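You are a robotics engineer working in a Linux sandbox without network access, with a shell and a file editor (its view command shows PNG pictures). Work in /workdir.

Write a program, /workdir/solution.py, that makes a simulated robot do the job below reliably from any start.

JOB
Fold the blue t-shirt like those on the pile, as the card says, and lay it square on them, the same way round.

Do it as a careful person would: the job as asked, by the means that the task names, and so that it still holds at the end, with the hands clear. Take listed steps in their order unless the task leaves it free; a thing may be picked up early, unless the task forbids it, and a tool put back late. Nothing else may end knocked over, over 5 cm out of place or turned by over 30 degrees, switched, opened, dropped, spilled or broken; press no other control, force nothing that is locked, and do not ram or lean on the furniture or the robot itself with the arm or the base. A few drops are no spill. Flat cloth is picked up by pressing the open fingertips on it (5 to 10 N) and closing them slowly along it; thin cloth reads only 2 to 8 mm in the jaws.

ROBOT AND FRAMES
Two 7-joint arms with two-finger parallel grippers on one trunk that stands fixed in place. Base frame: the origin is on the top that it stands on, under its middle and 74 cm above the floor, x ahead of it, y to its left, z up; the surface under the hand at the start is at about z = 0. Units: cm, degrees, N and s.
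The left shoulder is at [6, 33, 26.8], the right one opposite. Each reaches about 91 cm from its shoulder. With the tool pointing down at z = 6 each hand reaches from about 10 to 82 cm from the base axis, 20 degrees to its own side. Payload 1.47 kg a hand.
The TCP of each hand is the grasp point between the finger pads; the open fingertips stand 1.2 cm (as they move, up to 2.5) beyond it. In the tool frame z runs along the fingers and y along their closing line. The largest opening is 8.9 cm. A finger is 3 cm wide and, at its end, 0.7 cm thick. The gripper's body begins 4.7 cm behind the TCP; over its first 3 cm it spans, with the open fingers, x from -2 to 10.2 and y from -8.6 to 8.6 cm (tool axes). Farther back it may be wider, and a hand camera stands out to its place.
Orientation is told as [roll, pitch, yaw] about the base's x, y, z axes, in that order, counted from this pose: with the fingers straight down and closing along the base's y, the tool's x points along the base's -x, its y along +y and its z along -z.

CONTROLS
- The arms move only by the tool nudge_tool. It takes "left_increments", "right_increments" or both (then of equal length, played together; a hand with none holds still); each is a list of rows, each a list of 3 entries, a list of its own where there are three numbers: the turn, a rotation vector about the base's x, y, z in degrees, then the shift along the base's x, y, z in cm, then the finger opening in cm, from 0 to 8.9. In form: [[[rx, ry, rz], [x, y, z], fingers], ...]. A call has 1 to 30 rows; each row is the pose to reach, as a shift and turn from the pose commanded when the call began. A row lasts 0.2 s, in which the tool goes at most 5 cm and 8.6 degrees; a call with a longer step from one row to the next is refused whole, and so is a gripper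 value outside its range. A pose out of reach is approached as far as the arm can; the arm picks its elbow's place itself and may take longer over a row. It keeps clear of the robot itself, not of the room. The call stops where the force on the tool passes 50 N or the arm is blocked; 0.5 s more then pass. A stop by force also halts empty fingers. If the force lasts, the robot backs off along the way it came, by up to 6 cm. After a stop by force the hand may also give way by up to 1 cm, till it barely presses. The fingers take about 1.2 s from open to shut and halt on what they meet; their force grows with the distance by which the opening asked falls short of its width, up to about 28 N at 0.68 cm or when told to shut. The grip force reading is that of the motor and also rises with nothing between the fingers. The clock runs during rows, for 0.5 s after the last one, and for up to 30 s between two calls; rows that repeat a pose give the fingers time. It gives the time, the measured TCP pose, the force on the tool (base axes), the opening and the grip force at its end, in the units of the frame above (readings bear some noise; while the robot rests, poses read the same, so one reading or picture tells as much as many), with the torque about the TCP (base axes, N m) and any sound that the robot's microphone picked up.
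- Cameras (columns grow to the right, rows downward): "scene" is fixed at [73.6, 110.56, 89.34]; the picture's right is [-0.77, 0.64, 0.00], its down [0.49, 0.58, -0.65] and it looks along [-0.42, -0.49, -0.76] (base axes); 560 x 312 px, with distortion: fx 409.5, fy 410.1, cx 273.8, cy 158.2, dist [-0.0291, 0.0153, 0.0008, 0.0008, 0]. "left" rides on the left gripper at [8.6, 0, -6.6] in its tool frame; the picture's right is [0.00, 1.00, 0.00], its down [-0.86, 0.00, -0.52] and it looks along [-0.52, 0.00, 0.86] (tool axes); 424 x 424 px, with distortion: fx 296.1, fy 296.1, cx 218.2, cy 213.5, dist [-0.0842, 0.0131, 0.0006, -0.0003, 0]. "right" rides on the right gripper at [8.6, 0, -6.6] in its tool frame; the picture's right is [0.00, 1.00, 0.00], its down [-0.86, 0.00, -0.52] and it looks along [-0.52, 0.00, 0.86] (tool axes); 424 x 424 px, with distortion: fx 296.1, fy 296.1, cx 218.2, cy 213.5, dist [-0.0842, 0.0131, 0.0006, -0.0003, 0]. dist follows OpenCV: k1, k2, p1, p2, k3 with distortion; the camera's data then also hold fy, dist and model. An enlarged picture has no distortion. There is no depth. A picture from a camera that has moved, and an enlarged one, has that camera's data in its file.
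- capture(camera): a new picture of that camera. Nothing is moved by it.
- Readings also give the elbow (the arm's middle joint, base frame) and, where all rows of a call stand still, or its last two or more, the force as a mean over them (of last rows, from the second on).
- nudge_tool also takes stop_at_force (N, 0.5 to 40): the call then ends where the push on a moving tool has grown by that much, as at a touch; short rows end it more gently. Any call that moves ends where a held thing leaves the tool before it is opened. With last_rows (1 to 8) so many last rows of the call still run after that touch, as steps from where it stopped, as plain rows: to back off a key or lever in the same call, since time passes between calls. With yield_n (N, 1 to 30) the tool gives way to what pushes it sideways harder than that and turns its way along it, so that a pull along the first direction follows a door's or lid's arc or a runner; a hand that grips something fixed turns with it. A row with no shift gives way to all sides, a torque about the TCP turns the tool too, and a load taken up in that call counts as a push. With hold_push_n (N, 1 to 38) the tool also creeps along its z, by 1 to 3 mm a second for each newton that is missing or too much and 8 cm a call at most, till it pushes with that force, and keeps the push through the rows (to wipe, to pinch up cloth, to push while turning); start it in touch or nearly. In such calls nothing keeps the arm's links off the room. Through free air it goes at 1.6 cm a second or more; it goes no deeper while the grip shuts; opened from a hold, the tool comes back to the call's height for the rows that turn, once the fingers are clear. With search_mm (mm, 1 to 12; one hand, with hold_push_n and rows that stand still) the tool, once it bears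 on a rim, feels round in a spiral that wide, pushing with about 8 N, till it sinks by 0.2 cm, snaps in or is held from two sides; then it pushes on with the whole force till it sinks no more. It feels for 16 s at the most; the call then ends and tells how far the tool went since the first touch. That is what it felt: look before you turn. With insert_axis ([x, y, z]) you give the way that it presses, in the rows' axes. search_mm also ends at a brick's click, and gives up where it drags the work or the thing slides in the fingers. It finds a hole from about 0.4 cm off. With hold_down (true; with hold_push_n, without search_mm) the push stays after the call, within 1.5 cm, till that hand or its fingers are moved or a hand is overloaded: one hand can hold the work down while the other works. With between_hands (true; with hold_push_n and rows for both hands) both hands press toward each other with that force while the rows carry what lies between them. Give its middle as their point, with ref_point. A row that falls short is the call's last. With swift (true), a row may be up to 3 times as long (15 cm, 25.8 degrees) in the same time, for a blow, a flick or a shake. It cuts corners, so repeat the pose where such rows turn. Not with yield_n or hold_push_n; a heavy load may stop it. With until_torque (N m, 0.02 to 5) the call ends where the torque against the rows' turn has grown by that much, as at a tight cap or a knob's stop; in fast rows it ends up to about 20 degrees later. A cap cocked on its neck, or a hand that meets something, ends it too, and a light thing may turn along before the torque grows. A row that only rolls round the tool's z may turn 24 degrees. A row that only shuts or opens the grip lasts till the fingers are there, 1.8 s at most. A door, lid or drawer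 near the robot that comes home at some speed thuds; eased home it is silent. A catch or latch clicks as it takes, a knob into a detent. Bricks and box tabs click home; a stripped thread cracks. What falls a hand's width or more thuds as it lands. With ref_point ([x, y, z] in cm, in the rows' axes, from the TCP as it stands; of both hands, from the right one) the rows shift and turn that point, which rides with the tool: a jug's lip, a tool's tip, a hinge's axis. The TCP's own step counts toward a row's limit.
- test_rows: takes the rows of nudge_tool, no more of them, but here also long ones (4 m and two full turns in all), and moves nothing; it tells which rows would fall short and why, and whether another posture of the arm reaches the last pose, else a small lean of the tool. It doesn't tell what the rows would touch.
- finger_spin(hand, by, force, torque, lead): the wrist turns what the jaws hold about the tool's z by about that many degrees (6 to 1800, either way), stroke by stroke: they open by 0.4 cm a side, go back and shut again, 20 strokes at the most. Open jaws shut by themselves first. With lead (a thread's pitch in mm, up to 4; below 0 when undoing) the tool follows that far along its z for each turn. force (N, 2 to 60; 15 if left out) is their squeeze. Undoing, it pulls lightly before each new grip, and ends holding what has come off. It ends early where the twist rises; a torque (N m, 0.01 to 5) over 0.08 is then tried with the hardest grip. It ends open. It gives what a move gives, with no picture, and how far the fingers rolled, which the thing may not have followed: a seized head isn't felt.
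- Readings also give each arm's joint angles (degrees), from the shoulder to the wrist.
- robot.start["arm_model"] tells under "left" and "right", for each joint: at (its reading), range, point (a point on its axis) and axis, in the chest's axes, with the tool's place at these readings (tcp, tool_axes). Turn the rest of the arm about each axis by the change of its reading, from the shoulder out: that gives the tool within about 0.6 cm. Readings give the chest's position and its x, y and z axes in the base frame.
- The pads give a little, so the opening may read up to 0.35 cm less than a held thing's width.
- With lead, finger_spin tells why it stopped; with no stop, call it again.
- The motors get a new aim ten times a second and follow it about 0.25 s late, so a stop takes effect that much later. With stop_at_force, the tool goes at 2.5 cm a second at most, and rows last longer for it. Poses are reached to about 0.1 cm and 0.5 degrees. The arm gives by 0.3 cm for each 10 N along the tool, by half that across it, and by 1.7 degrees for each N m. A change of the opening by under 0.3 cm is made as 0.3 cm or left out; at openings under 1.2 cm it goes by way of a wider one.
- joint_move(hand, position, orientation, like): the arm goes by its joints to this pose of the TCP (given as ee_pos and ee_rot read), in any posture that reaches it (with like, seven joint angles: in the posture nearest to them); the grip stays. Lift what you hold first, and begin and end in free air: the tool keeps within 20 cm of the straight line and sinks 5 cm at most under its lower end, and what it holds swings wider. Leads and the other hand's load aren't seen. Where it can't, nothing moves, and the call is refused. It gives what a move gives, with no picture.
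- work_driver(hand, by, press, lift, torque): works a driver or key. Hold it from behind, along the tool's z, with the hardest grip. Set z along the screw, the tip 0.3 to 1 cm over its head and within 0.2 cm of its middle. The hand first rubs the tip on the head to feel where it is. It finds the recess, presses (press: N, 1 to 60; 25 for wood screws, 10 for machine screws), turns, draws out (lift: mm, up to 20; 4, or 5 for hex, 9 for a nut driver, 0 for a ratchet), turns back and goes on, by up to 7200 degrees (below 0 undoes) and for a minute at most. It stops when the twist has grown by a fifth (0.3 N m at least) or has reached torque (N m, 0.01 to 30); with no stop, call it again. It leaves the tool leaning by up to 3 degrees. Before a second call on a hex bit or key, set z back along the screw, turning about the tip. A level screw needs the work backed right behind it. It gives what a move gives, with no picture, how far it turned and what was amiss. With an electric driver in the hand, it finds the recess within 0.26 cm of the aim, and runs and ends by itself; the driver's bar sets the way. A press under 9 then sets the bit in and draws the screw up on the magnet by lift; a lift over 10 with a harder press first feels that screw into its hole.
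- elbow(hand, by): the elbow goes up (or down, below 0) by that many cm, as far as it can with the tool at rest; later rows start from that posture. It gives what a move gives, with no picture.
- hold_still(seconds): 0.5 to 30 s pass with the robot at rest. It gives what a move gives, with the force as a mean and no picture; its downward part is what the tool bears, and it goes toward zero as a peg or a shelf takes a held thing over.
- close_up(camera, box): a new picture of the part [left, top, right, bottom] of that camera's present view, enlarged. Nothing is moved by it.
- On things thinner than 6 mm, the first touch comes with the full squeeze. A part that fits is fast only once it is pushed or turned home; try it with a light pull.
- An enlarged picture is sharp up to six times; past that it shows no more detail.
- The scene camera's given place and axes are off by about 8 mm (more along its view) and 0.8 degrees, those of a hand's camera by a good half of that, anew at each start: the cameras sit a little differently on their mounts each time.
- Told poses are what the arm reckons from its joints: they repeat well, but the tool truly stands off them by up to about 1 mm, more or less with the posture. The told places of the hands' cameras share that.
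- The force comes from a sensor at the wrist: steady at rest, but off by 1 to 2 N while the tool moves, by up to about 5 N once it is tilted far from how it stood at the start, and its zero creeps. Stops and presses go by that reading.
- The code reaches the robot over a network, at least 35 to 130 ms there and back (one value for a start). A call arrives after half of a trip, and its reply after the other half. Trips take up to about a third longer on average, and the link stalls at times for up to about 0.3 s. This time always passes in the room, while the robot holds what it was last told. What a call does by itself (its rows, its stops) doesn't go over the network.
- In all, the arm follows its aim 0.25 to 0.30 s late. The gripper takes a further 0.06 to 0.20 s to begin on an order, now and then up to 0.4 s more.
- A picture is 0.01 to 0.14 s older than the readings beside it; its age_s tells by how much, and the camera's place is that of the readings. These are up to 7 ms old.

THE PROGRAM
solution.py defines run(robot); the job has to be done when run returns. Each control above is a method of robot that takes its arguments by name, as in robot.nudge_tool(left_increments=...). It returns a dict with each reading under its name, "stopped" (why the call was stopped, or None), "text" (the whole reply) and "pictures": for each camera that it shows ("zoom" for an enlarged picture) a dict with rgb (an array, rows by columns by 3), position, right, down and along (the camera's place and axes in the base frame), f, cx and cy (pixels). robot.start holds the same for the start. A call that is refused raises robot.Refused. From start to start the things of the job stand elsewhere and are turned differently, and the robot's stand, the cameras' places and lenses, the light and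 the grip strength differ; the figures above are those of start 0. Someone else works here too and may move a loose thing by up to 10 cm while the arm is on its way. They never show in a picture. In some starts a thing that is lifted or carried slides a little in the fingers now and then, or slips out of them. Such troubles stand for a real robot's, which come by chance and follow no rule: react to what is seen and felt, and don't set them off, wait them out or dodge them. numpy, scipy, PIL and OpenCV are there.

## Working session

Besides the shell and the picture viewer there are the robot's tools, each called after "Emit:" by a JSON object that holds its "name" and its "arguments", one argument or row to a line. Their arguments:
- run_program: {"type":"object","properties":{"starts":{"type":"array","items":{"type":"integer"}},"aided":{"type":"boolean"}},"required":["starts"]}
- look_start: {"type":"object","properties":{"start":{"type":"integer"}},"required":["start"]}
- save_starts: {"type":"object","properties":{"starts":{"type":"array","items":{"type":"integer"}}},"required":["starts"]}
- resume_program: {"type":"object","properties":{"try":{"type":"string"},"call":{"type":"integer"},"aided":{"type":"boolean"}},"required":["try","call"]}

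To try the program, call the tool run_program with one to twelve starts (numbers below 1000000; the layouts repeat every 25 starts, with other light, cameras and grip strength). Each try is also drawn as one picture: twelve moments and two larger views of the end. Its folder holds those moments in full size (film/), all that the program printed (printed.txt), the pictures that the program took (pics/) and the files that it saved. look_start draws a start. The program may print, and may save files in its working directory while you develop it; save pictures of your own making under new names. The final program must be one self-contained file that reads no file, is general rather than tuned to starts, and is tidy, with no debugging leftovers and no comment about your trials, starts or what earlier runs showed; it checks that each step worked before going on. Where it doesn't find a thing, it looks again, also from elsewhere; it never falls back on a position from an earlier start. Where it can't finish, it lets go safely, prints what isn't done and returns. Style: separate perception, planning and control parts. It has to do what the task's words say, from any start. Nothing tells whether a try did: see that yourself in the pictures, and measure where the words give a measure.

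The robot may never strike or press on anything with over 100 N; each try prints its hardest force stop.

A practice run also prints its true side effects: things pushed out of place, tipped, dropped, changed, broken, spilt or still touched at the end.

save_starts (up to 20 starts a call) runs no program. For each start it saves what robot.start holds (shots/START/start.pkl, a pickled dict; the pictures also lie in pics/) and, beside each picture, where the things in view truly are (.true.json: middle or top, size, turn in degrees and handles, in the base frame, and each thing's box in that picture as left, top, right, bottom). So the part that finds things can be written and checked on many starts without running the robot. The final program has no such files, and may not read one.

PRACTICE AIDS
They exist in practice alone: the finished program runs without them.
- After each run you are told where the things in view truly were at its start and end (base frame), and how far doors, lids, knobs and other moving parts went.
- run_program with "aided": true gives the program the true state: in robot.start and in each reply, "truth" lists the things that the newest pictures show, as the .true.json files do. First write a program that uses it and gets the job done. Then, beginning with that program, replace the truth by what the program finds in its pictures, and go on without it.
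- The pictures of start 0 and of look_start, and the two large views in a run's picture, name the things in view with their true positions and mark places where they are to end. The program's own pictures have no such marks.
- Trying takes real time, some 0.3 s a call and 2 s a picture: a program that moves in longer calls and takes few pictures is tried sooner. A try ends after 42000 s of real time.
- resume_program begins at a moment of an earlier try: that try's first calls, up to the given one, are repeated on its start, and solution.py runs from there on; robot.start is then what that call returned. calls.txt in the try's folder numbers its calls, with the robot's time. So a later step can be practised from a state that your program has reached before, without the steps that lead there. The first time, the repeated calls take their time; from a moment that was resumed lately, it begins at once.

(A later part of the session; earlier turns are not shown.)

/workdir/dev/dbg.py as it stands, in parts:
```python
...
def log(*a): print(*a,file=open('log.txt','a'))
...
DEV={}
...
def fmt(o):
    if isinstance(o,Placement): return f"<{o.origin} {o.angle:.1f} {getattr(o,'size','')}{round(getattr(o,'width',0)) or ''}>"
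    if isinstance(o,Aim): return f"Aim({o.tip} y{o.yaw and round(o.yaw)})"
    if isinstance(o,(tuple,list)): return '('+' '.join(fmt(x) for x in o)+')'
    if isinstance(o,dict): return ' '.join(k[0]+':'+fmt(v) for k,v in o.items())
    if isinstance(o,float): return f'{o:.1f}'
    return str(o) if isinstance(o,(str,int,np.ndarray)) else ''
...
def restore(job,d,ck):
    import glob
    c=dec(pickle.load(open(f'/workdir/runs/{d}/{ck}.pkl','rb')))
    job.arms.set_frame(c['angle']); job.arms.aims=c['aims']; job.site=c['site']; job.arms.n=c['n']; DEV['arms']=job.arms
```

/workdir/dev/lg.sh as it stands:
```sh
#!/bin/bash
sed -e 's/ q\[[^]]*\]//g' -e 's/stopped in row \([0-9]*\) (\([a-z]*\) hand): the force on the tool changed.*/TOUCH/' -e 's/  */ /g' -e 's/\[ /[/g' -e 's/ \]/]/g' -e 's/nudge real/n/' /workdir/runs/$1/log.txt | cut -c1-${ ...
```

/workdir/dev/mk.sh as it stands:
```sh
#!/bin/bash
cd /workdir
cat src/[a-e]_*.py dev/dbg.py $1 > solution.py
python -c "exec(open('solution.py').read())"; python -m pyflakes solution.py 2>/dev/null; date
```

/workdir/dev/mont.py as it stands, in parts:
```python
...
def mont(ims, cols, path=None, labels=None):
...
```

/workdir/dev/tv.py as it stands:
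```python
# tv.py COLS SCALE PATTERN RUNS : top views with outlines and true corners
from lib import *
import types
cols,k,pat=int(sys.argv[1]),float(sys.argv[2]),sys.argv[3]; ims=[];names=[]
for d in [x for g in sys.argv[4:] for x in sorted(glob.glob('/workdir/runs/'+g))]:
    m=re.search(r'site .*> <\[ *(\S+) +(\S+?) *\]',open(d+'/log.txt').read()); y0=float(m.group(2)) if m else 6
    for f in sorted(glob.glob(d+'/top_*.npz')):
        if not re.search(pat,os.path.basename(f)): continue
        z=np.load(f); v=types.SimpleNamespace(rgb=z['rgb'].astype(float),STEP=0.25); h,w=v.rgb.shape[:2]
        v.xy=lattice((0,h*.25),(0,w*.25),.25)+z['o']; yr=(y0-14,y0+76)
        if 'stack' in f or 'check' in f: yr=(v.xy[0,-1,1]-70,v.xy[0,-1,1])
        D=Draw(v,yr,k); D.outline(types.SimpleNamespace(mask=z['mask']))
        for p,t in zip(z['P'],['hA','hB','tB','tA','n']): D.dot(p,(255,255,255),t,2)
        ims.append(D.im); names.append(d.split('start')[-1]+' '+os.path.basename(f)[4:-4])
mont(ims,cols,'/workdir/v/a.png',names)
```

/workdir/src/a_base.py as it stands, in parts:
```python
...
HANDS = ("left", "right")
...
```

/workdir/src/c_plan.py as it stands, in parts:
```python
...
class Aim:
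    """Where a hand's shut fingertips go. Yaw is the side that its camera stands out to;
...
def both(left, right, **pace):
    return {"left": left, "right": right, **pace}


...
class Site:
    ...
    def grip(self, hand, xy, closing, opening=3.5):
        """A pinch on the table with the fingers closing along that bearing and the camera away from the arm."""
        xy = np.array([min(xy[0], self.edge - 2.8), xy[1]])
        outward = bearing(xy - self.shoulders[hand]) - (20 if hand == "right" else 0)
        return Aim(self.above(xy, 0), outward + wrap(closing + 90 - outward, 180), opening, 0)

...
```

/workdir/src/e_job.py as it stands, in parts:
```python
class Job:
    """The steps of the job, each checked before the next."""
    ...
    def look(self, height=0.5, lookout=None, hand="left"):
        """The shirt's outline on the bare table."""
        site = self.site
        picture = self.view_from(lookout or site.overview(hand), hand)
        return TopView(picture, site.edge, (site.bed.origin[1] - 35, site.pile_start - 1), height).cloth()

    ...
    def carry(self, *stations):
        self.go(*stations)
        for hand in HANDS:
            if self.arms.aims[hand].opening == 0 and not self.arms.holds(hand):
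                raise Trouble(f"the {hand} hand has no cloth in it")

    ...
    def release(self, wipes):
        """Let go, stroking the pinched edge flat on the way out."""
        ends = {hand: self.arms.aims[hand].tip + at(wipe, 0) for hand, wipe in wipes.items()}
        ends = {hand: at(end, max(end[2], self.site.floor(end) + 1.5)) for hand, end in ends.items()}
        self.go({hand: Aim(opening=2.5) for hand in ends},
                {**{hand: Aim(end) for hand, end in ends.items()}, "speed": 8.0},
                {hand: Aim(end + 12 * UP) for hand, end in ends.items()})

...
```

Emit:
{"name": "run_program", "arguments": {
  "starts": [19,10,3,0,13,23],
  "aided": true
}}

```text
start 19: the program ran to its end; ended at 209 s after 75 calls; force stops 0; side effects: esd pile was pushed out of place; esd tee is still touched; picture: runs/020_start19/film.png
truly, at the start (base frame, cm): blue t-shirt middle [36.5, 19.7, 4.3], its own corners (two of the hem, then the upper outer ends) [[39.0, 16.9, 0.3], [37.6, 11.7, 0.2], [27.9, 20.6, 0.1], [42.5, 31.8, 0.1]], the middle of its top edge [37.1, 19.9, 0.9], 13% lying open; folded blue t-shirt middle [68.3, 51.5, 2.9], turned 47.0 degrees; folded blue t-shirt middle [67.4, 53.2, 0.9], turned 44.0 degrees; folding card middle [47.3, 79.3, 10.7], turned 46.0 degrees
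truly, at the end (base frame, cm): blue t-shirt middle [29.6, 1.8, 11.6], its own corners (two of the hem, then the upper outer ends) [[37.5, 21.7, 0.5], [33.7, 12.6, 4.2], [24.6, -2.8, 48.9], [37.0, 9.2, 1.5]], the middle of its top edge [29.7, 1.7, 11.3], 16% lying open

start 10: the program ran to its end; ended at 189 s after 70 calls; force stops 0; side effects: esd pile was pushed out of place; esd tee is still touched; picture: runs/020_start10/film.png
truly, at the start (base frame, cm): blue t-shirt middle [23.8, 4.9, 4.3], its own corners (two of the hem, then the upper outer ends) [[26.2, 2.0, 0.3], [24.8, -3.2, 0.2], [15.1, 5.9, 0.1], [29.9, 16.9, 0.1]], the middle of its top edge [24.3, 5.0, 0.9], 13% lying open; folded blue t-shirt middle [51.8, 23.5, 2.9], turned 46.0 degrees; folded blue t-shirt middle [51.0, 25.2, 0.9], turned 43.0 degrees; folding card middle [33.1, 51.6, 10.7], turned 50.0 degrees
truly, at the end (base frame, cm): blue t-shirt middle [29.5, -4.3, 12.6], its own corners (two of the hem, then the upper outer ends) [[49.7, 12.5, 0.2], [30.9, -11.7, 0.8], [23.9, -11.6, 47.9], [39.0, 6.6, 0.1]], the middle of its top edge [21.1, -10.4, 13.2], 18% lying open; folding card middle [33.1, 51.6, 10.7], turned 50.0 degrees; folded blue t-shirt middle [75.8, 46.5, 2.9], turned 46.0 degrees; folded blue t-shirt middle [75.0, 48.2, 0.9], turned 43.0 degrees

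start 3: the program ran to its end; ended at 234 s after 81 calls; force stops 0; side effects: esd pile was pushed out of place; esd tee is still touched; picture: runs/020_start3/film.png
truly, at the start (base frame, cm): blue t-shirt middle [40.8, 15.6, 4.3], its own corners (two of the hem, then the upper outer ends) [[44.0, 13.6, 0.3], [44.2, 8.2, 0.2], [32.2, 14.0, 0.1], [43.0, 28.9, 0.1]], the middle of its top edge [41.3, 15.9, 0.9], 13% lying open; folding card middle [52.9, 70.4, 10.7], turned 44.0 degrees
truly, at the end (base frame, cm): blue t-shirt middle [29.2, -5.7, 17.1], its own corners (two of the hem, then the upper outer ends) [[29.2, 1.2, 0.2], [46.1, 11.3, 0.6], [29.3, -14.9, 3.0], [26.0, -9.4, 47.8]], the middle of its top edge [28.2, -12.3, 39.1], 12% lying open

start 0: the program ran to its end; ended at 169 s after 63 calls; force stops 0; side effects: none; picture: runs/020_start0/film.png
truly, at the start (base frame, cm): blue t-shirt middle [33.4, 38.8, 4.3], its own corners (two of the hem, then the upper outer ends) [[37.2, 39.0, 0.3], [40.5, 34.8, 0.2], [27.5, 32.5, 0.1], [27.4, 50.9, 0.1]], the middle of its top edge [33.6, 39.3, 0.9], 13% lying open; folded blue t-shirt middle [39.8, 71.0, 2.9], turned 85.0 degrees; folded blue t-shirt middle [38.2, 72.4, 0.9], turned 83.0 degrees
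truly, at the end (base frame, cm): blue t-shirt middle [39.4, 16.0, 0.8], its own corners (two of the hem, then the upper outer ends) [[31.9, 21.6, 3.7], [29.5, 46.5, 1.2], [43.9, 2.1, 1.3], [63.3, 3.5, -7.4]], the middle of its top edge [34.0, -9.7, 0.2], 45% lying open

start 13: the program ran to its end; ended at 222 s after 89 calls; force stops 0; side effects: esd pile was pushed out of place; picture: runs/020_start13/film.png
truly, at the start (base frame, cm): blue t-shirt middle [23.1, 12.2, 4.3], its own corners (two of the hem, then the upper outer ends) [[26.0, 9.7, 0.2], [25.2, 4.4, 0.2], [14.4, 12.1, 0.1], [27.7, 24.9, 0.1]], the middle of its top edge [23.7, 12.4, 0.9], 13% lying open; folding card middle [32.1, 62.2, 10.7], turned 40.0 degrees; folded blue t-shirt middle [55.2, 37.7, 2.9], turned 51.0 degrees; folded blue t-shirt middle [54.0, 38.9, 0.9], turned 48.0 degrees
truly, at the end (base frame, cm): blue t-shirt middle [36.0, 16.2, 0.8], its own corners (two of the hem, then the upper outer ends) [[53.5, 52.5, 1.1], [70.3, 22.8, 1.4], [18.9, 6.0, 3.4], [27.2, 2.5, 0.5]], the middle of its top edge [15.5, -4.7, 0.2], 54% lying open

start 23: the program ran to its end; ended at 184 s after 69 calls; force stops 0; side effects: esd pile was pushed out of place; picture: runs/020_start23/film.png
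truly, at the start (base frame, cm): blue t-shirt middle [34.0, 16.5, 4.3], its own corners (two of the hem, then the upper outer ends) [[37.5, 17.9, 0.3], [42.0, 15.0, 0.2], [30.4, 8.5, 0.1], [24.4, 26.0, 0.1]], the middle of its top edge [34.0, 17.0, 0.9], 13% lying open; folded blue t-shirt middle [34.7, 48.0, 2.9], turned 94.0 degrees; folded blue t-shirt middle [33.0, 48.3, 0.9], turned 92.0 degrees
truly, at the end (base frame, cm): blue t-shirt middle [31.7, 21.5, 0.6], its own corners (two of the hem, then the upper outer ends) [[23.3, 21.1, 0.2], [17.6, 53.3, 0.2], [37.7, 3.9, 1.2], [59.1, 12.2, -6.0]], the middle of its top edge [31.0, -6.6, 0.2], 54% lying open
```

```bash
cd /workdir && ls runs/020_start19 && for s in 19 10 3 0 13 23; do echo "== $s"; grep -E "^(>>|!!|  =|Trouble|site|END)" runs/020_start$s/log.txt | grep -v -E "pinch|find_pile|slide|survey|find_edge|free_run" | cut -c1-110; done; python dev/tv.py 5 1.0 'drape|take_tail|lay_out|fold|turn' '020_*'
```

```text
calls.txt
ck_000_survey.pkl
ck_008_slide_pile.pkl
ck_017_open_out.pkl
ck_022_take_end.pkl
ck_026_take_by_side.pkl
ck_026_take_tail.pkl
ck_033_spread.pkl
ck_035_drape.pkl
ck_046_spread.pkl
ck_048_drape.pkl
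ck_054_take_end.pkl
ck_067_take_tail.pkl
film
film.png
log.txt
pics
printed.txt
solution.py
top_019_open_out.npz
top_022_open_out.npz
top_030_take_tail.npz
top_040_drape.npz
top_053_drape.npz
top_063_take_end.npz
top_071_take_tail.npz
== 19
site 36.317527224667806 <[11.4 85.3] 2.0 > <[12.3  8. ] 0.0 >
>> open_out ()
  = loose_end <[ 5.1 53.5] 116.6 85>
>> take_end (<[ 5.1 53.5] 116.6 85>)
>> take_by_side ()
>> take_tail ()
  = tail_end <[ 5.1 35.8] -171.9 120>
>> spread ()
  = spread 65.8
>> drape (65.8)
  = find_hem (<[28.3 30.5] -32.7 100> <[24.1 74.5] 51.0 110>)
>> spread ()
  = spread 70.4
>> drape (70.4)
>> take_end (<[23.8 64.8] 35.4 104>)
>> take_tail ()
  = tail_end <[ 9.6 43.2] 139.8 112>
!! take_by_side Trouble('time is up')
!! open_out Trouble('time is up')
END Sun Jan  3 21:28:06 2027
== 10
site 41.83295341595449 <[19.9 53.6] 1.0 > <[18.8  4. ] 0.0 >
>> open_out ()
  = loose_end <[ 6.8 34.2] 112.3 85>
>> take_end (<[ 6.8 34.2] 112.3 85>)
>> take_by_side ()
>> take_tail ()
  = tail_end <[11.3 39.2] 117.7 103>
>> spread ()
  = spread 68.8
>> drape (68.8)
  = find_hem (<[36.6 23.5] -49.9 107> <[37.1 70.5] 41.4 99>)
>> spread ()
  = spread 73.4
>> drape (73.4)
>> take_end (<[32.3 61. ] 34.4 116>)
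>> take_tail ()
  = tail_end <[22.1 46. ] 92.1 106>
!! take_by_side Trouble('time is up')
!! open_out Trouble('time is up')
END Sun Jan  3 21:21:52 2027
== 3
site 42.11245093747364 <[21.  80.4] 1.7 > <[18.1  5. ] 0.0 >
>> open_out ()
  = loose_end <[ 7.9 50.5] 137.9 88>
>> take_end (<[ 7.9 50.5] 137.9 88>)
>> take_by_side ()
>> take_tail ()
  = tail_end <[36.1 34.8] 27.4 107>
>> spread ()
  = spread 60.9
>> drape (60.9)
>> take_end (<[39.1 57.2] 32.2 114>)
>> take_tail ()
  = tail_end <[30.6 47.5] 70.8 106>
>> spread ()
  = spread 76.2
>> drape (76.2)
>> take_end (<[28.4 65.2] 36.2 107>)
>> take_tail ()
  = tail_end <[26.1 42. ] 76.2 97>
!! take_by_side Trouble('time is up')
!! open_out Trouble('time is up')
END Sun Jan  3 21:30:10 2027
== 0
site 62.10489129568381 <[40.3 71.1] -4.8 > <[ 38.1 -11. ] 0.0 >
>> open_out ()
  = loose_end <[25.6 51.2] 118.5 91>
>> take_end (<[25.6 51.2] 118.5 91>)
>> take_by_side ()
>> take_tail ()
  = tail_end <[37.9 15.5] 112.8 127>
>> spread ()
  = spread 67.2
>> drape (67.2)
  = find_hem (<[53.9  7. ] -50.9 101> <[53.6 53.8] 49.4 107>)
>> spread ()
  = spread 71.4
>> drape (71.4)
  = find_shoulder <[37.6  7.9] 47.1 >
>> spread ()
  = spread 63.1
  = take_by_side 63.1
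>> lay_out (57.5 5.0)
  = fit_open_shirt (<[ 38.1 -11. ] 0.0 > 23.0)
!! lay_out Trouble('the shirt does not lie open')
!! open_out Trouble('the shirt does not lie open')
END Sun Jan  3 21:24:50 2027
== 13
site 36.47443745927089 <[11.9 65.9] 5.5 > <[12.5  8. ] 0.0 >
>> open_out ()
  = loose_end <[-0.8 38. ] 120.6 83>
>> take_end (<[-0.8 38. ] 120.6 83>)
>> take_by_side ()
>> take_tail ()
  = tail_end <[19.2 47. ] 114.0 107>
>> spread ()
  = spread 75.4
>> drape (75.4)
  = find_shoulder <[14.5 31.6] 52.1 >
>> spread ()
  = spread 62.6
  = take_by_side 62.6
>> lay_out (57.5 5.0)
  = fit_open_shirt (<[12.5  8. ] 0.0 > 2.5)
  = lay_out ( <[12.5  8. ] 0.0 >)
>> turn_over ( <[12.5  8. ] 0.0 >)
>> lay_out (59.3 0.0)
  = fit_open_shirt (<[17.5  7.5] -0.0 > 2.9)
  = lay_out ( <[17.5  7.5] -0.0 >)
  = turn_over ( <[17.5  7.5] -0.0 >)
>> fold_outer_side ()
  = fit_strip <[12.5  5.8] -1.0 >
>> fold_outer_sleeve ()
  = fit_strip <[13.3  5.8] -0.3 >
>> fold_across ()
  = fit_strip <[13.4  6.2] -0.4 >
!! fold_across Trouble('the sides are not folded in evenly')
END Sun Jan  3 21:28:01 2027
== 23
site 56.608095088071046 <[34.9 48. ] 4.1 > <[ 32.6 -11. ] 0.0 >
>> open_out ()
  = loose_end <[22.4 25. ] 146.4 81>
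>> take_end (<[22.4 25. ] 146.4 81>)
>> take_by_side ()
>> take_tail ()
  = tail_end <[29.6 15.8] 124.6 123>
>> spread ()
  = spread 60.5
>> drape (60.5)
  = find_hem (<[55.6  2. ] -54.1 109> <[57.9 49.5] 41.7 103>)
>> spread ()
  = spread 66.5
>> drape (66.5)
  = find_shoulder <[35.3  8.8] 49.6 >
>> spread ()
  = spread 60.8
  = take_by_side 60.8
>> lay_out (57.5 5.0)
  = fit_open_shirt (<[ 32.6 -11. ] 0.0 > 19.1)
!! lay_out Trouble('the shirt does not lie open')
!! open_out Trouble('the shirt does not lie open')
END Sun Jan  3 21:23:13 2027
```

View /workdir/v/a.png

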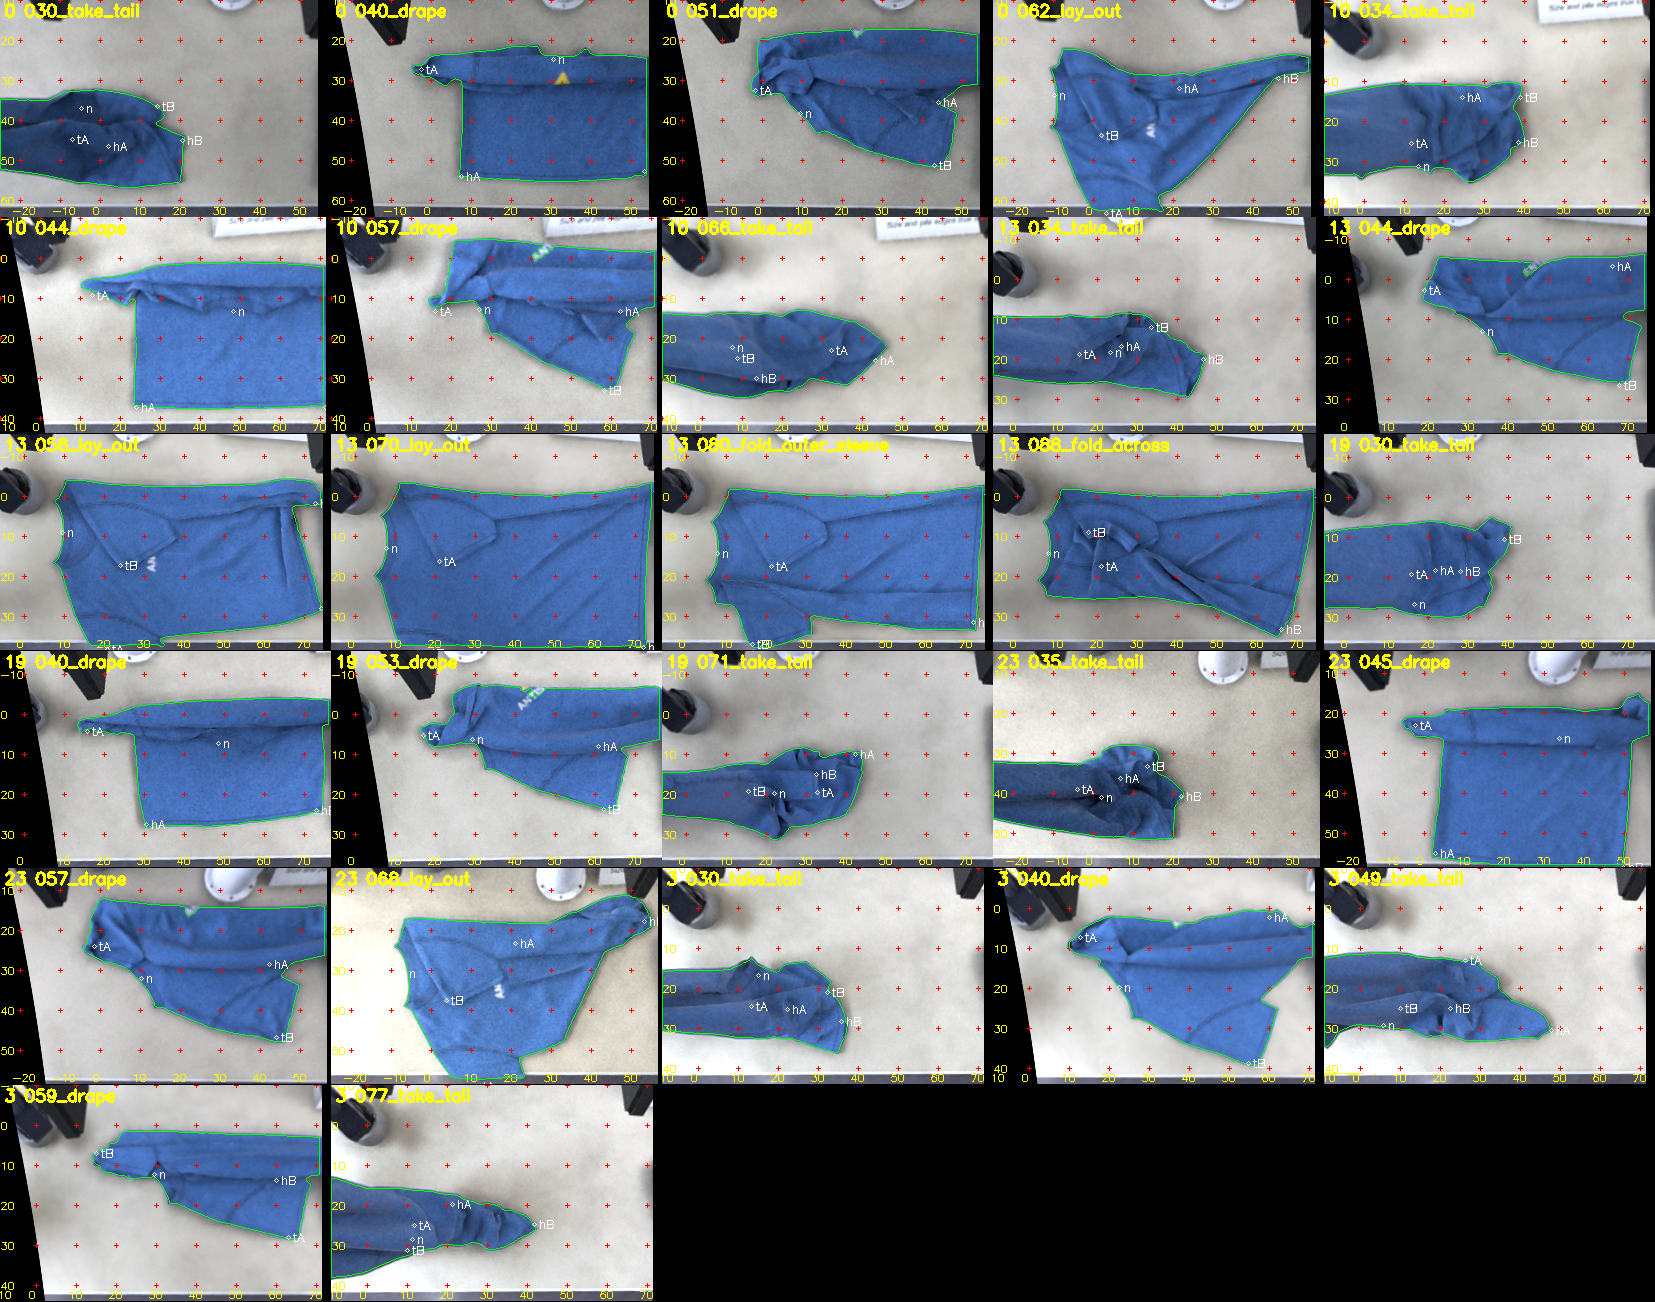

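```bash
cd /workdir && dev/lg.sh 020_start13 230 | sed -n '/find_shoulder/,$p' | cut -c1-210; dev/lg.sh 020_start0 230 | sed -n '/find_hem/,$p' | cut -c1-210; ls runs/020_start0/pics runs/020_start13/pics | grep png | tr '\n' ' '
```

```text
 = find_shoulder <[14.5 31.6] 52.1 >
>> pinch (r:Aim([18.8 45.6 0.] y142))
#45 n 166 t=113.3 | r [18.8 45.6 2.1] F[0. -0.1 0.] o3.45 
#46 n 69 t=115.2 | r [18.7 45.8 0.3] F[0.1 0.2 1.5] o3.45 TOUCH
#47 n 117 t=117.9 | r [18.7 45.7 0.3] F[-0.1 0.2 3.] o0.4 
>> spread ()
#48 n 222 t=122.9 | l [39.5 71. 55.9] F[-0.5 -0.9 0.2] o0.4 | r [39.5 23. 55.8] F[-0.1 0.4 -0.6] o0.4 
#49 n 138 t=127.0 | l [39.5 78.3 56.] F[-1. -2.4 0.2] o0.4 | r [39.5 15.7 55.9] F[0.3 2.3 -0.6] o0.4 TOUCH
 = spread 62.6
 = take_by_side 62.6
>> lay_out (57.5 5.0)
#50 n 243 t=134.5 | l [4.6 70.5 9.4] F[0.4 -0.1 0.1] o0.4 | r [4.5 13.2 4.3] F[0.5 0.1 0.] o0.4 
#51 n 31 t=135.7 | l [-1.4 70.5 8.6] F[0.1 -0.4 0.3] o0.4 | r [-1.6 13.2 3.6] F[0.4 0.1 0.2] o0.4 
#52 pic scene TRUTH [27.9 74.3 1.3] [-1.5 70.4 8.5] [17.1 24. 1.3] [38.5 20.6 -8.4] [9.1 9.6 0.2] open 0.63 top 10.4 PILE [12.4 90.6] 3.3
#53 n 28 t=137.7 | l [-4.1 70.6 20.4] F[-0.3 -0. 0.] o2.48 | r [-4. 13.2 15.5] F[0.1 -0.3 0.1] o2.48 
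#54 n 3 t=141.9 | l [15.5 48. 56.] F[0.1 -0.1 0.3] o8.88 | r [58.7 -14.9 34.9] F[-0. 0.1 0.3] o8.88 
#55 joint real 1 t=143.3 | r [58.6 -14.9 35.] F[0.1 0. 0.2] o8.88 
#56 pic left TRUTH [27.9 74.2 1.3] [1.8 72.8 1.] [17.2 24.1 1.4] [38.1 20.6 -8.4] [9.1 9.6 0.2] open 0.67 top 4.4 
 = fit_open_shirt (<[12.5 8.] 0.0 > 2.5)
 = lay_out ( <[12.5 8.] 0.0 >)
>> turn_over ( <[12.5 8.] 0.0 >)
>> pinch (l:Aim([26.2 72. 0.] y90) r:Aim([26.2 13.4 0.] y90))
#57 n 4 t=147.3 | l [26.1 72. 2.2] F[-0.1 -0.4 0.3] o3.52 | r [26.2 13.4 2.2] F[0.3 0. 0.3] o3.48 
#58 n 24 t=149.2 | l [26.3 72. 0.3] F[-0. 0.3 1.7] o3.52 TOUCH
#59 n 35 t=151.1 | r [26.2 13.5 0.2] F[0.5 -0.1 2.7] o3.52 TOUCH
#60 n 114 t=156.9 | l [26.4 72. 0.3] F[-0.8 -0.3 3.9] o0.47 | r [26.2 13.5 0.3] F[0. 0. 3.4] o0.4 
#61 pic scene TRUTH [26.7 74.5 0.3] [1.5 73.2 1.] [18. 24.3 1.4] [38.9 20.1 -7.1] [10.8 9.1 0.2] open 0.67 top 3.8 PILE [12.4 90.6] 3.3
#62 n 59 t=160.7 | l [22. 72. 43.7] F[-0.3 -0.9 -0.5] o0.45 | r [22.2 13.4 43.9] F[0.4 0.6 -0.6] o0.4 
#63 pic scene TRUTH [22.2 74.4 44.1] [21.2 72.3 0.7] [13.5 23.5 0.1] [26.1 20.4 25.8] [22.4 8.3 28.2] open 0.15 top 45.3 
>> lay_out (59.3 0.0)
#64 n 113 t=168.3 | l [12.2 72.6 4.7] F[0.4 0.1 0.6] o0.45 | r [12.2 13.3 4.6] F[0.6 0.2 0.] o0.4 
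#65 n 30 t=170.1 | l [-1.5 72.6 1.9] F[0.4 0. 0.5] o0.45 | r [-1.6 13.3 1.8] F[0.7 0.3 0.1] o0.4 
#66 pic scene TRUTH [-1.3 74.9 1.6] [37.8 72.2 -3.3] [39.2 18. -12.] [16.1 20.7 0.5] [12.8 7.7 0.2] open 0.74 top 3.3 PILE [12.4 90.6] 3.3
#67 n 23 t=172.1 | l [-4. 72.6 13.8] F[0.4 0.5 0.1] o2.52 | r [-4. 13.2 13.9] F[0.2 0.2 0.5] o2.48 
#68 n 3 t=177.0 | l [15.4 48.1 56.] F[-0.5 0.2 0.7] o8.88 | r [58.7 -14.9 34.9] F[-0. 0.1 -0.1] o8.88 
#69 joint real 1 t=178.2 | r [58.7 -14.9 34.9] F[-0.1 -0.2 0.1] o8.88 
#70 pic left TRUTH [-1.3 74.9 0.9] [37.7 72.1 -3.3] [39.2 18. -12.1] [16.3 20.9 0.5] [13. 7.7 0.2] open 0.74 top 2.3 
 = fit_open_shirt (<[17.5 7.5] -0.0 > 2.9)
 = lay_out ( <[17.5 7.5] -0.0 >)
 = turn_over ( <[17.5 7.5] -0.0 >)
>> fold_outer_side ()
 = fit_strip <[12.5 5.8] -1.0 >
>> pinch (l:Aim([33.7 71. 0.] y89) r:Aim([33.7 17.4 0.] y89))
#71 n 3 t=182.8 | l [33.7 70.9 2.3] F[-0.2 0.2 0.5] o3.48 | r [33.7 17.4 2.3] F[0.1 -0.1 0.2] o3.48 
#72 n 12 t=184.8 | l [33.7 71. 0.3] F[-0. 0.4 1.7] o3.48 TOUCH
#73 n 19 t=186.8 | r [33.6 17.4 0.2] F[0.5 0.4 2.3] o3.48 TOUCH
#74 n 20 t=188.4 | l [33.7 71.1 0.3] F[0.1 0.4 2.7] o0.25 | r [33.6 17.4 0.3] F[0.6 0.6 2.6] o0.35 
#75 pic scene TRUTH [-0.6 75. 1.] [37.4 72.5 -2.4] [39.5 17.8 -10.4] [17.5 21.1 0.5] [14.5 7.9 0.2] open 0.73 top 2.3 PILE [12.4 90.6] 3.3
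#76 n 82 t=192.4 | l [24.6 71.1 2.1] F[-0.2 -0.1 0.3] o0.25 | r [22.7 17.5 2.1] F[0.4 0.4 0.2] o0.35 
#77 pic scene TRUTH [-0.6 75. 1.1] [31.3 71.7 2.8] [36.8 16.5 0.8] [17.4 21.2 0.5] [14.3 7.8 0.2] open 0.64 top 4.3 PILE [12.4 90.6] 3.3
#78 n 19 t=194.4 | l [22.5 71.2 14.1] F[0.8 0.4 -0.4] o2.55 | r [20.7 17.5 14.2] F[0.1 -0.3 0.] o2.45 
>> fold_outer_sleeve ()
#79 n 3 t=198.4 | l [15.5 48. 56.] F[-0.1 0.1 0.3] o8.88 | r [58.6 -14.8 35.] F[0.2 0.1 0.2] o8.85 
#80 pic left TRUTH [-0.6 75. 1.1] [31.4 71.7 2.8] [37. 16.4 0.8] [17.4 21.2 0.5] [14.3 7.8 0.2] open 0.64 top 2.9 
 = fit_strip <[13.3 5.8] -0.3 >
>> pinch (r:Aim([33.7 20.4 0.] y90))
#81 n 2 t=202.0 | r [33.5 20.4 2.2] F[0.1 -0.2 0.1] o3.48 
#82 n 22 t=203.9 | r [33.8 20.4 0.2] F[0.5 0.1 2.1] o3.52 TOUCH
#83 n 95 t=209.8 | r [33.8 20.4 0.2] F[0.3 -0.7 4.7] o0.45 
#84 n 70 t=214.6 | r [7.9 20.6 2.1] F[0.3 0.1 0.3] o0.45 
#85 n 19 t=216.4 | r [4.9 20.8 14.2] F[0.3 -0.1 0.1] o2.52 
>> fold_across ()
#86 n 4 t=220.4 | l [15.5 48. 56.] F[0.3 0.1 0.6] o8.88 | r [58.7 -14.9 35.] F[0.1 0. 0.4] o8.88 
#87 joint real 1 t=221.8 | r [58.7 -14.9 35.] F[0.3 0.1 0.2] o8.88 
#88 pic left TRUTH [0.3 75. 1.1] [33.2 66. 1.4] [9. 17.7 3.4] [17.3 21.1 0.5] [14.2 7.7 0.2] open 0.54 top 3.9 
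 = fit_strip <[13.4 6.2] -0.4 >
!! fold_across Trouble('the sides are not folded in evenly')
Traceback (most recent call last):
 File "solution.py", line 1214, in run
 j.fold_outer_side(j.open_out()); j.fold_outer_sleeve(); j.fold_across(); parcel=j.turn_round()
 ~~~~~~~~~~~~~^^
 File "solution.py", line 1176, in g
 try: r=f(*a,**k)
 ~^^^^^^^^
 File "solution.py", line 1048, in fold_across
 raise Trouble("the sides are not folded in evenly")
<run_path>.Trouble: the sides are not folded in evenly

#89 pic scene TRUTH [0.3 75. 1.1] [33.2 66. 1.4] [9. 17.7 3.4] [17.3 21.1 0.5] [14.2 7.7 0.2] open 0.54 top 3.9 
END Sun Jan 3 21:28:01 2027
 = find_hem (<[53.9 7.] -50.9 101> <[53.6 53.8] 49.4 107>)
#41 n 35 t=97.3 | l [28.1 62.7 20.9] F[-0.2 -0.2 -0.1] o2.48 
>> pinch (l:Aim([52. 45. 0.] y0) r:Aim([27.4 -3.1 0.] y0))
#42 n 25 t=102.5 | l [52. 45.1 2.3] F[0.1 -0.1 -0.2] o3.35 | r [27.4 -3.1 2.2] F[0.7 -0.3 -0.3] o3.95 
#43 n 58 t=104.3 | l [51.9 45. 0.2] F[-0.4 -0.5 1.8] o3.35 TOUCH
#44 n 59 t=106.1 | r [27.4 -3. 0.5] F[1.1 -0.8 2.2] o3.95 TOUCH
#45 n 209 t=111.9 | l [52. 45. 0.2] F[-0.8 -0.7 2.9] o0.28 | r [27.4 -3. 0.5] F[0.6 -0. 3.6] o0.35 
>> spread ()
#46 n 167 t=116.9 | l [65.1 54.9 55.8] F[-0.3 -1. -1.1] o0.28 | r [65.1 0.9 55.8] F[1.6 -0.9 -0.3] o0.35 
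#47 n 99 t=121.6 | l [65.1 63.7 56.1] F[-0.2 -2.1 -0.2] o0.28 | r [65.2 -7.6 56.1] F[1.5 0.4 -0.1] o0.35 TOUCH
 = spread 71.4
>> drape (71.4)
#48 n 98 t=126.4 | l [28.2 66.9 8.8] F[-0.5 -1.1 0.] o0.28 | r [28. -3. 3.1] F[0.6 -0.2 -0.5] o0.33 
#49 n 30 t=128.2 | r [28.1 -5. 15.] F[0.5 -0.5 -0.1] o2.52 
#50 n 60 t=132.8 | r [41.1 11. 52.] F[1.2 -0.7 0.2] o8.85 
#51 pic right TRUTH [35.6 43.9 1.3] [24.4 63. 4.1] [51.3 43. 0.2] [32.5 -1.6 2.2] [38.3 9.4 0.2] open 0.44 top 10.0 PILE [40.1 70.8] -5.3
 = find_shoulder <[37.6 7.9] 47.1 >
>> pinch (r:Aim([43.1 21.5 0.] y137))
#52 n 60 t=137.8 | r [43.1 21.5 2.2] F[0.4 -1.1 -0.4] o3.45 
#53 n 24 t=139.7 | r [43.1 21.6 0.3] F[0.5 -0.4 0.8] o3.45 TOUCH
#54 n 101 t=145.5 | r [43.1 21.7 0.3] F[0.5 -0.8 2.7] o0.4 
>> spread ()
#55 n 73 t=150.2 | l [65.1 52.1 56.] F[-0.3 -1.2 -0.5] o0.28 | r [65.1 3.7 55.8] F[2.1 -1.1 -0.8] o0.4 
#56 n 40 t=154.1 | l [65.1 59.6 56.] F[-0.3 -1.5 -0.4] o0.28 | r [65.1 -3.6 56.] F[1.6 0.1 -0.2] o0.4 TOUCH
 = spread 63.1
 = take_by_side 63.1
>> lay_out (57.5 5.0)
#57 n 102 t=160.7 | l [30.1 51.6 9.2] F[-0.1 -0.6 -0.1] o0.28 | r [30.1 -5.7 4.3] F[0.7 -0.4 -0.2] o0.35 
#58 n 18 t=161.9 | l [24.1 51.6 8.5] F[-0.2 -0.4 -0.1] o0.28 | r [24.1 -5.7 3.5] F[0.8 -0.7 0.] o0.35 
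#59 pic scene TRUTH [32.1 21.4 3.7] [28.3 46.1 4.2] [43.9 1.9 1.3] [63. 3.2 -7.4] [33.8 -9.7 0.2] open 0.43 top 9.5 PILE [40.1 70.7] -5.3
#60 n 23 t=163.8 | l [21.6 51.5 20.5] F[-0.1 -0.7 0.4] o2.48 | r [21.6 -5.7 15.4] F[0.7 -0.7 0.] o2.48 
#61 n 9 t=168.8 | l [41.1 29. 55.9] F[-0. -0.5 0.] o8.88 | r [36.9 -29. 35.1] F[0.4 -0.6 -0.4] o8.88 
#62 pic left TRUTH [32. 21.5 3.7] [29.7 46.4 1.2] [43.9 1.9 1.3] [63.3 3.2 -7.4] [34. -9.8 0.2] open 0.45 top 5.3 
 = fit_open_shirt (<[38.1 -11.] 0.0 > 23.0)
!! lay_out Trouble('the shirt does not lie open')
!! open_out Trouble('the shirt does not lie open')
 j.fold_outer_sleeve(); j.fold_across(); parcel=j.turn_round()
 ~~~~~~~~~~^^
 File "solution.py", line 1176, in g
 try: r=f(*a,**k)
 ~^^^^^^^^
 File "solution.py", line 1005, in open_out
 outline, shirt = self.turn_over(*self.lay_out(min(span - 0.5, 57.5), 5.0))
 ~~~~~~~~~~~~^^^^^^^^^^^^^^^^^^^^^^^^^^^^
 File "solution.py", line 1176, in g
 try: r=f(*a,**k)
 ~^^^^^^^^
 File "solution.py", line 986, in lay_out
 raise Trouble("the shirt does not lie open")
<run_path>.Trouble: the shirt does not lie open

#63 pic scene TRUTH [32. 21.5 3.7] [29.7 46.4 1.2] [43.9 1.9 1.3] [63.3 3.2 -7.4] [34. -9.8 0.2] open 0.45 top 5.3 
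END Sun Jan 3 21:24:50 2027
000_left.png 000_right.png 000_scene.png 004_left.png 006_left.png 009_left.png 010_left.png 012_left.png 014_left.png 017_left.png 028_left.png 039_left.png 053_right.png 068_right.png 079_scene.png 082_left.png 083_scene.png 000_left.png 000_right.png 000_scene.png 004_left.png 006_left.png 009_left.png 010_left.png 013_left.png 023_left.png 025_left.png 028_left.png 032_left.png 044_left.png 058_right.png 069_scene.png 074_left.png 080_scene.png 082_scene.png 086_scene.png 090_left.png 096_scene.png 098_scene.png 101_left.png 111_left.png 112_scene.png 
```

View /workdir/runs/020_start0/film.png

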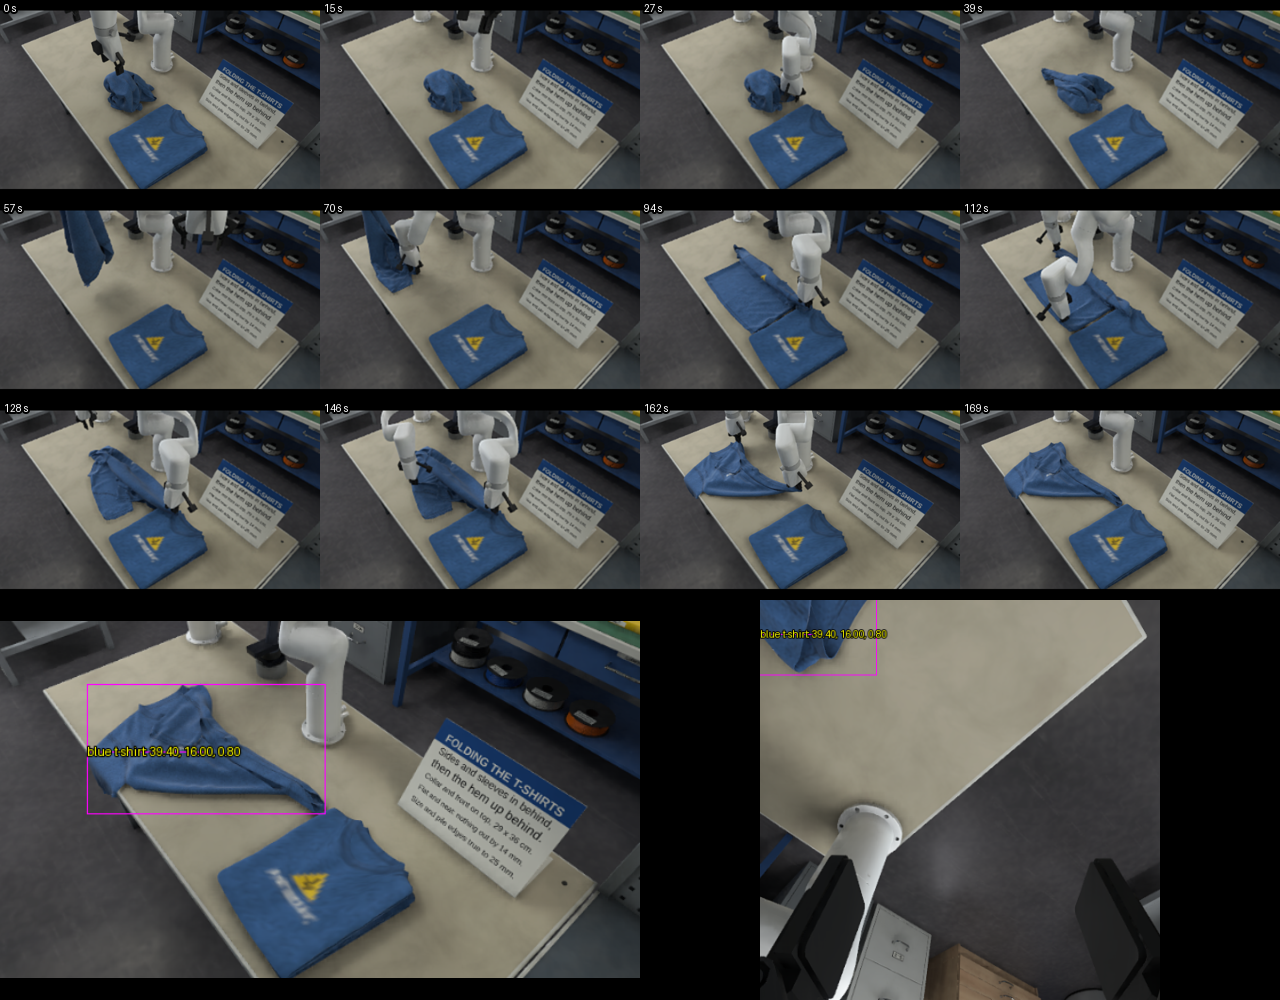

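```bash
cd /workdir && cp -r src src_v4
ls runs/020_start13/*.pkl; cat > dev/r1.py <<'E'
def held(x,z,**k): return both(Aim([x,Y0+SPAN,z],90,lean=0),Aim([x,Y0,z],90,lean=0),**k)
def run(robot):
    global Y0,SPAN
    j=Job(robot); log(time.ctime()); restore(j,'020_start13','ck_063_lay_out'); s=j.site; a=j.arms; e=s.edge
    log('site',s.edge,fmt(s.pile),fmt(s.bed)); DEV['step']='lay_out'; Y0=11.0; SPAN=59.3
    try:
        j.carry(held(e+8,50),held(e+7,22),held(e+4,8),held(e-18,10),held(e-39,22),held(e-39,28))
        j.carry(held(e-36,24),held(e-22,15))
        j.carry(held(e-8,3),held(e-6,2))
        j.release({h:(2.5,0) for h in HANDS})
        j.look()
    except Exception: log(traceback.format_exc()[-600:])
    log('END',time.ctime())
E
dev/mk.sh dev/r1.py
```

```text
runs/020_start13/ck_000_survey.pkl
runs/020_start13/ck_008_slide_pile.pkl
runs/020_start13/ck_020_open_out.pkl
runs/020_start13/ck_025_take_end.pkl
runs/020_start13/ck_029_take_by_side.pkl
runs/020_start13/ck_029_take_tail.pkl
runs/020_start13/ck_037_spread.pkl
runs/020_start13/ck_039_drape.pkl
runs/020_start13/ck_047_spread.pkl
runs/020_start13/ck_049_lay_out.pkl
runs/020_start13/ck_056_turn_over.pkl
runs/020_start13/ck_063_lay_out.pkl
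runs/020_start13/ck_070_fold_outer_side.pkl
runs/020_start13/ck_078_fold_outer_sleeve.pkl
runs/020_start13/ck_085_fold_across.pkl
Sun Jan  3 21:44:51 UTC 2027
```

Emit:
{"name": "resume_program", "arguments": {
  "try": "020_start13",
  "call": 63,
  "aided": true
}}

```text
start 13: the program ran to its end; ended at 182 s after 10 calls; force stops 0; side effects: esd pile was pushed out of place; picture: runs/021_start13/film.png
truly, at the start (base frame, cm): blue t-shirt middle [23.1, 12.2, 4.3], its own corners (two of the hem, then the upper outer ends) [[26.0, 9.7, 0.2], [25.2, 4.4, 0.2], [14.4, 12.1, 0.1], [27.7, 24.9, 0.1]], the middle of its top edge [23.7, 12.4, 0.9], 13% lying open; folding card middle [32.1, 62.2, 10.7], turned 40.0 degrees; folded blue t-shirt middle [55.2, 37.7, 2.9], turned 51.0 degrees; folded blue t-shirt middle [54.0, 38.9, 0.9], turned 48.0 degrees
truly, at the end (base frame, cm): blue t-shirt middle [38.9, 11.1, 0.6], its own corners (two of the hem, then the upper outer ends) [[73.6, 28.7, 0.2], [66.7, 29.9, 0.3], [35.4, -12.6, 0.9], [23.0, 3.0, 0.6]], the middle of its top edge [15.1, -8.0, 0.2], 47% lying open
```

```bash
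cd /workdir; dev/lg.sh 021_start13 230; python dev/tv.py 1 2.4 '.' '021_*'; cat dev/mont.py; cat > dev/pv.py <<'E'
# pv.py RUN COLS [camera] : the run's pictures, with v/a.png in front
import sys,glob,cv2
from mont import mont
fs=sorted(glob.glob(f'/workdir/runs/{sys.argv[1]}/pics/*_{sys.argv[3] if len(sys.argv)>3 else "scene"}.png'))[1:]
if len(sys.argv)>4: fs=fs[-int(sys.argv[4]):]
mont([cv2.convertScaleAbs(cv2.imread(f),alpha=1.3) for f in fs],int(sys.argv[2]),'/workdir/v/b.png',[f.split('/')[-1] for f in fs])
E
python dev/pv.py 021_start13 3
```

```text
Sun Jan 3 22:07:04 2027
site 36.47443745927089 <[12.3 90.7] 2.5 > <[12.5 8.] 0.0 >
#64 n 75 t=168.3 | l [-2.5 70.3 25.1] F[-0.2 -0.4 -0.2] o0.45 | r [-2.5 10.9 24.9] F[0.1 0.6 -0.2] o0.4 
#65 n 7 t=169.1 | l [-2.5 70.3 28.1] F[0. -0.4 -0.3] o0.45 | r [-2.5 11. 28.] F[0.4 0.5 -0.4] o0.4 
#66 pic scene TRUTH [-2.2 72.7 27.9] [21.6 68.6 0.9] [29.2 16.1 0.9] [1.3 17.7 9.8] [-0.1 5.3 12.8] open 0.51 top 29.6 PILE [12.4 90.6] 3.3
#67 n 30 t=171.9 | l [14.3 70.4 15.1] F[-0.2 0.1 -0.2] o0.45 | r [14.4 11.1 14.9] F[0.2 0.2 0.] o0.4 
#68 pic scene TRUTH [14.4 72.8 14.9] [21.5 68.7 0.9] [29.2 16.1 0.9] [8.7 18.4 0.7] [9.9 6.3 0.8] open 0.43 top 16.5 PILE [12.4 90.6] 3.3
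#69 n 33 t=174.7 | l [30.6 70.3 1.9] F[-0.6 -0.2 0.2] o0.45 | r [30.5 10.9 2.1] F[0.1 0.1 0.3] o0.4 
#70 pic scene TRUTH [30.8 72.6 1.6] [25.7 68.5 0.3] [33.9 16.3 0.9] [14. 18.5 0.6] [16.4 5.2 0.2] open 0.47 top 3.4 PILE [12.4 90.6] 3.3
#71 n 17 t=177.4 | l [33. 70.3 14.] F[-0.1 0.3 0.6] o2.52 | r [33. 11. 14.] F[-0.1 -0. 0.1] o2.48 
#72 n 3 t=181.3 | l [15.5 48.1 55.9] F[-0. 0.4 0.6] o8.85 | r [58.8 -15. 35.] F[0.2 -0.1 0.3] o8.88 
#73 pic left TRUTH [31.4 72.5 0.2] [25.6 68.4 0.3] [33.9 16.3 0.9] [14. 18.5 0.6] [16.3 5.1 0.2] open 0.47 top 2.8 
END Sun Jan 3 22:09:54 2027
import cv2, numpy as np
def mont(ims, cols, path=None, labels=None):
    h=max(i.shape[0] for i in ims); w=max(i.shape[1] for i in ims)
    rows=(len(ims)+cols-1)//cols
    o=np.zeros((rows*h,cols*w,3),np.uint8)
    for k,i in enumerate(ims):
        if i.ndim==2: i=cv2.cvtColor(i,cv2.COLOR_GRAY2BGR)
        y,x=k//cols*h,k%cols*w
        o[y:y+i.shape[0],x:x+i.shape[1]]=i
        if labels: cv2.putText(o,str(labels[k]),(x+4,y+16),0,0.55,(0,255,255),2)
    if path: cv2.imwrite(path,o)
    return o
```

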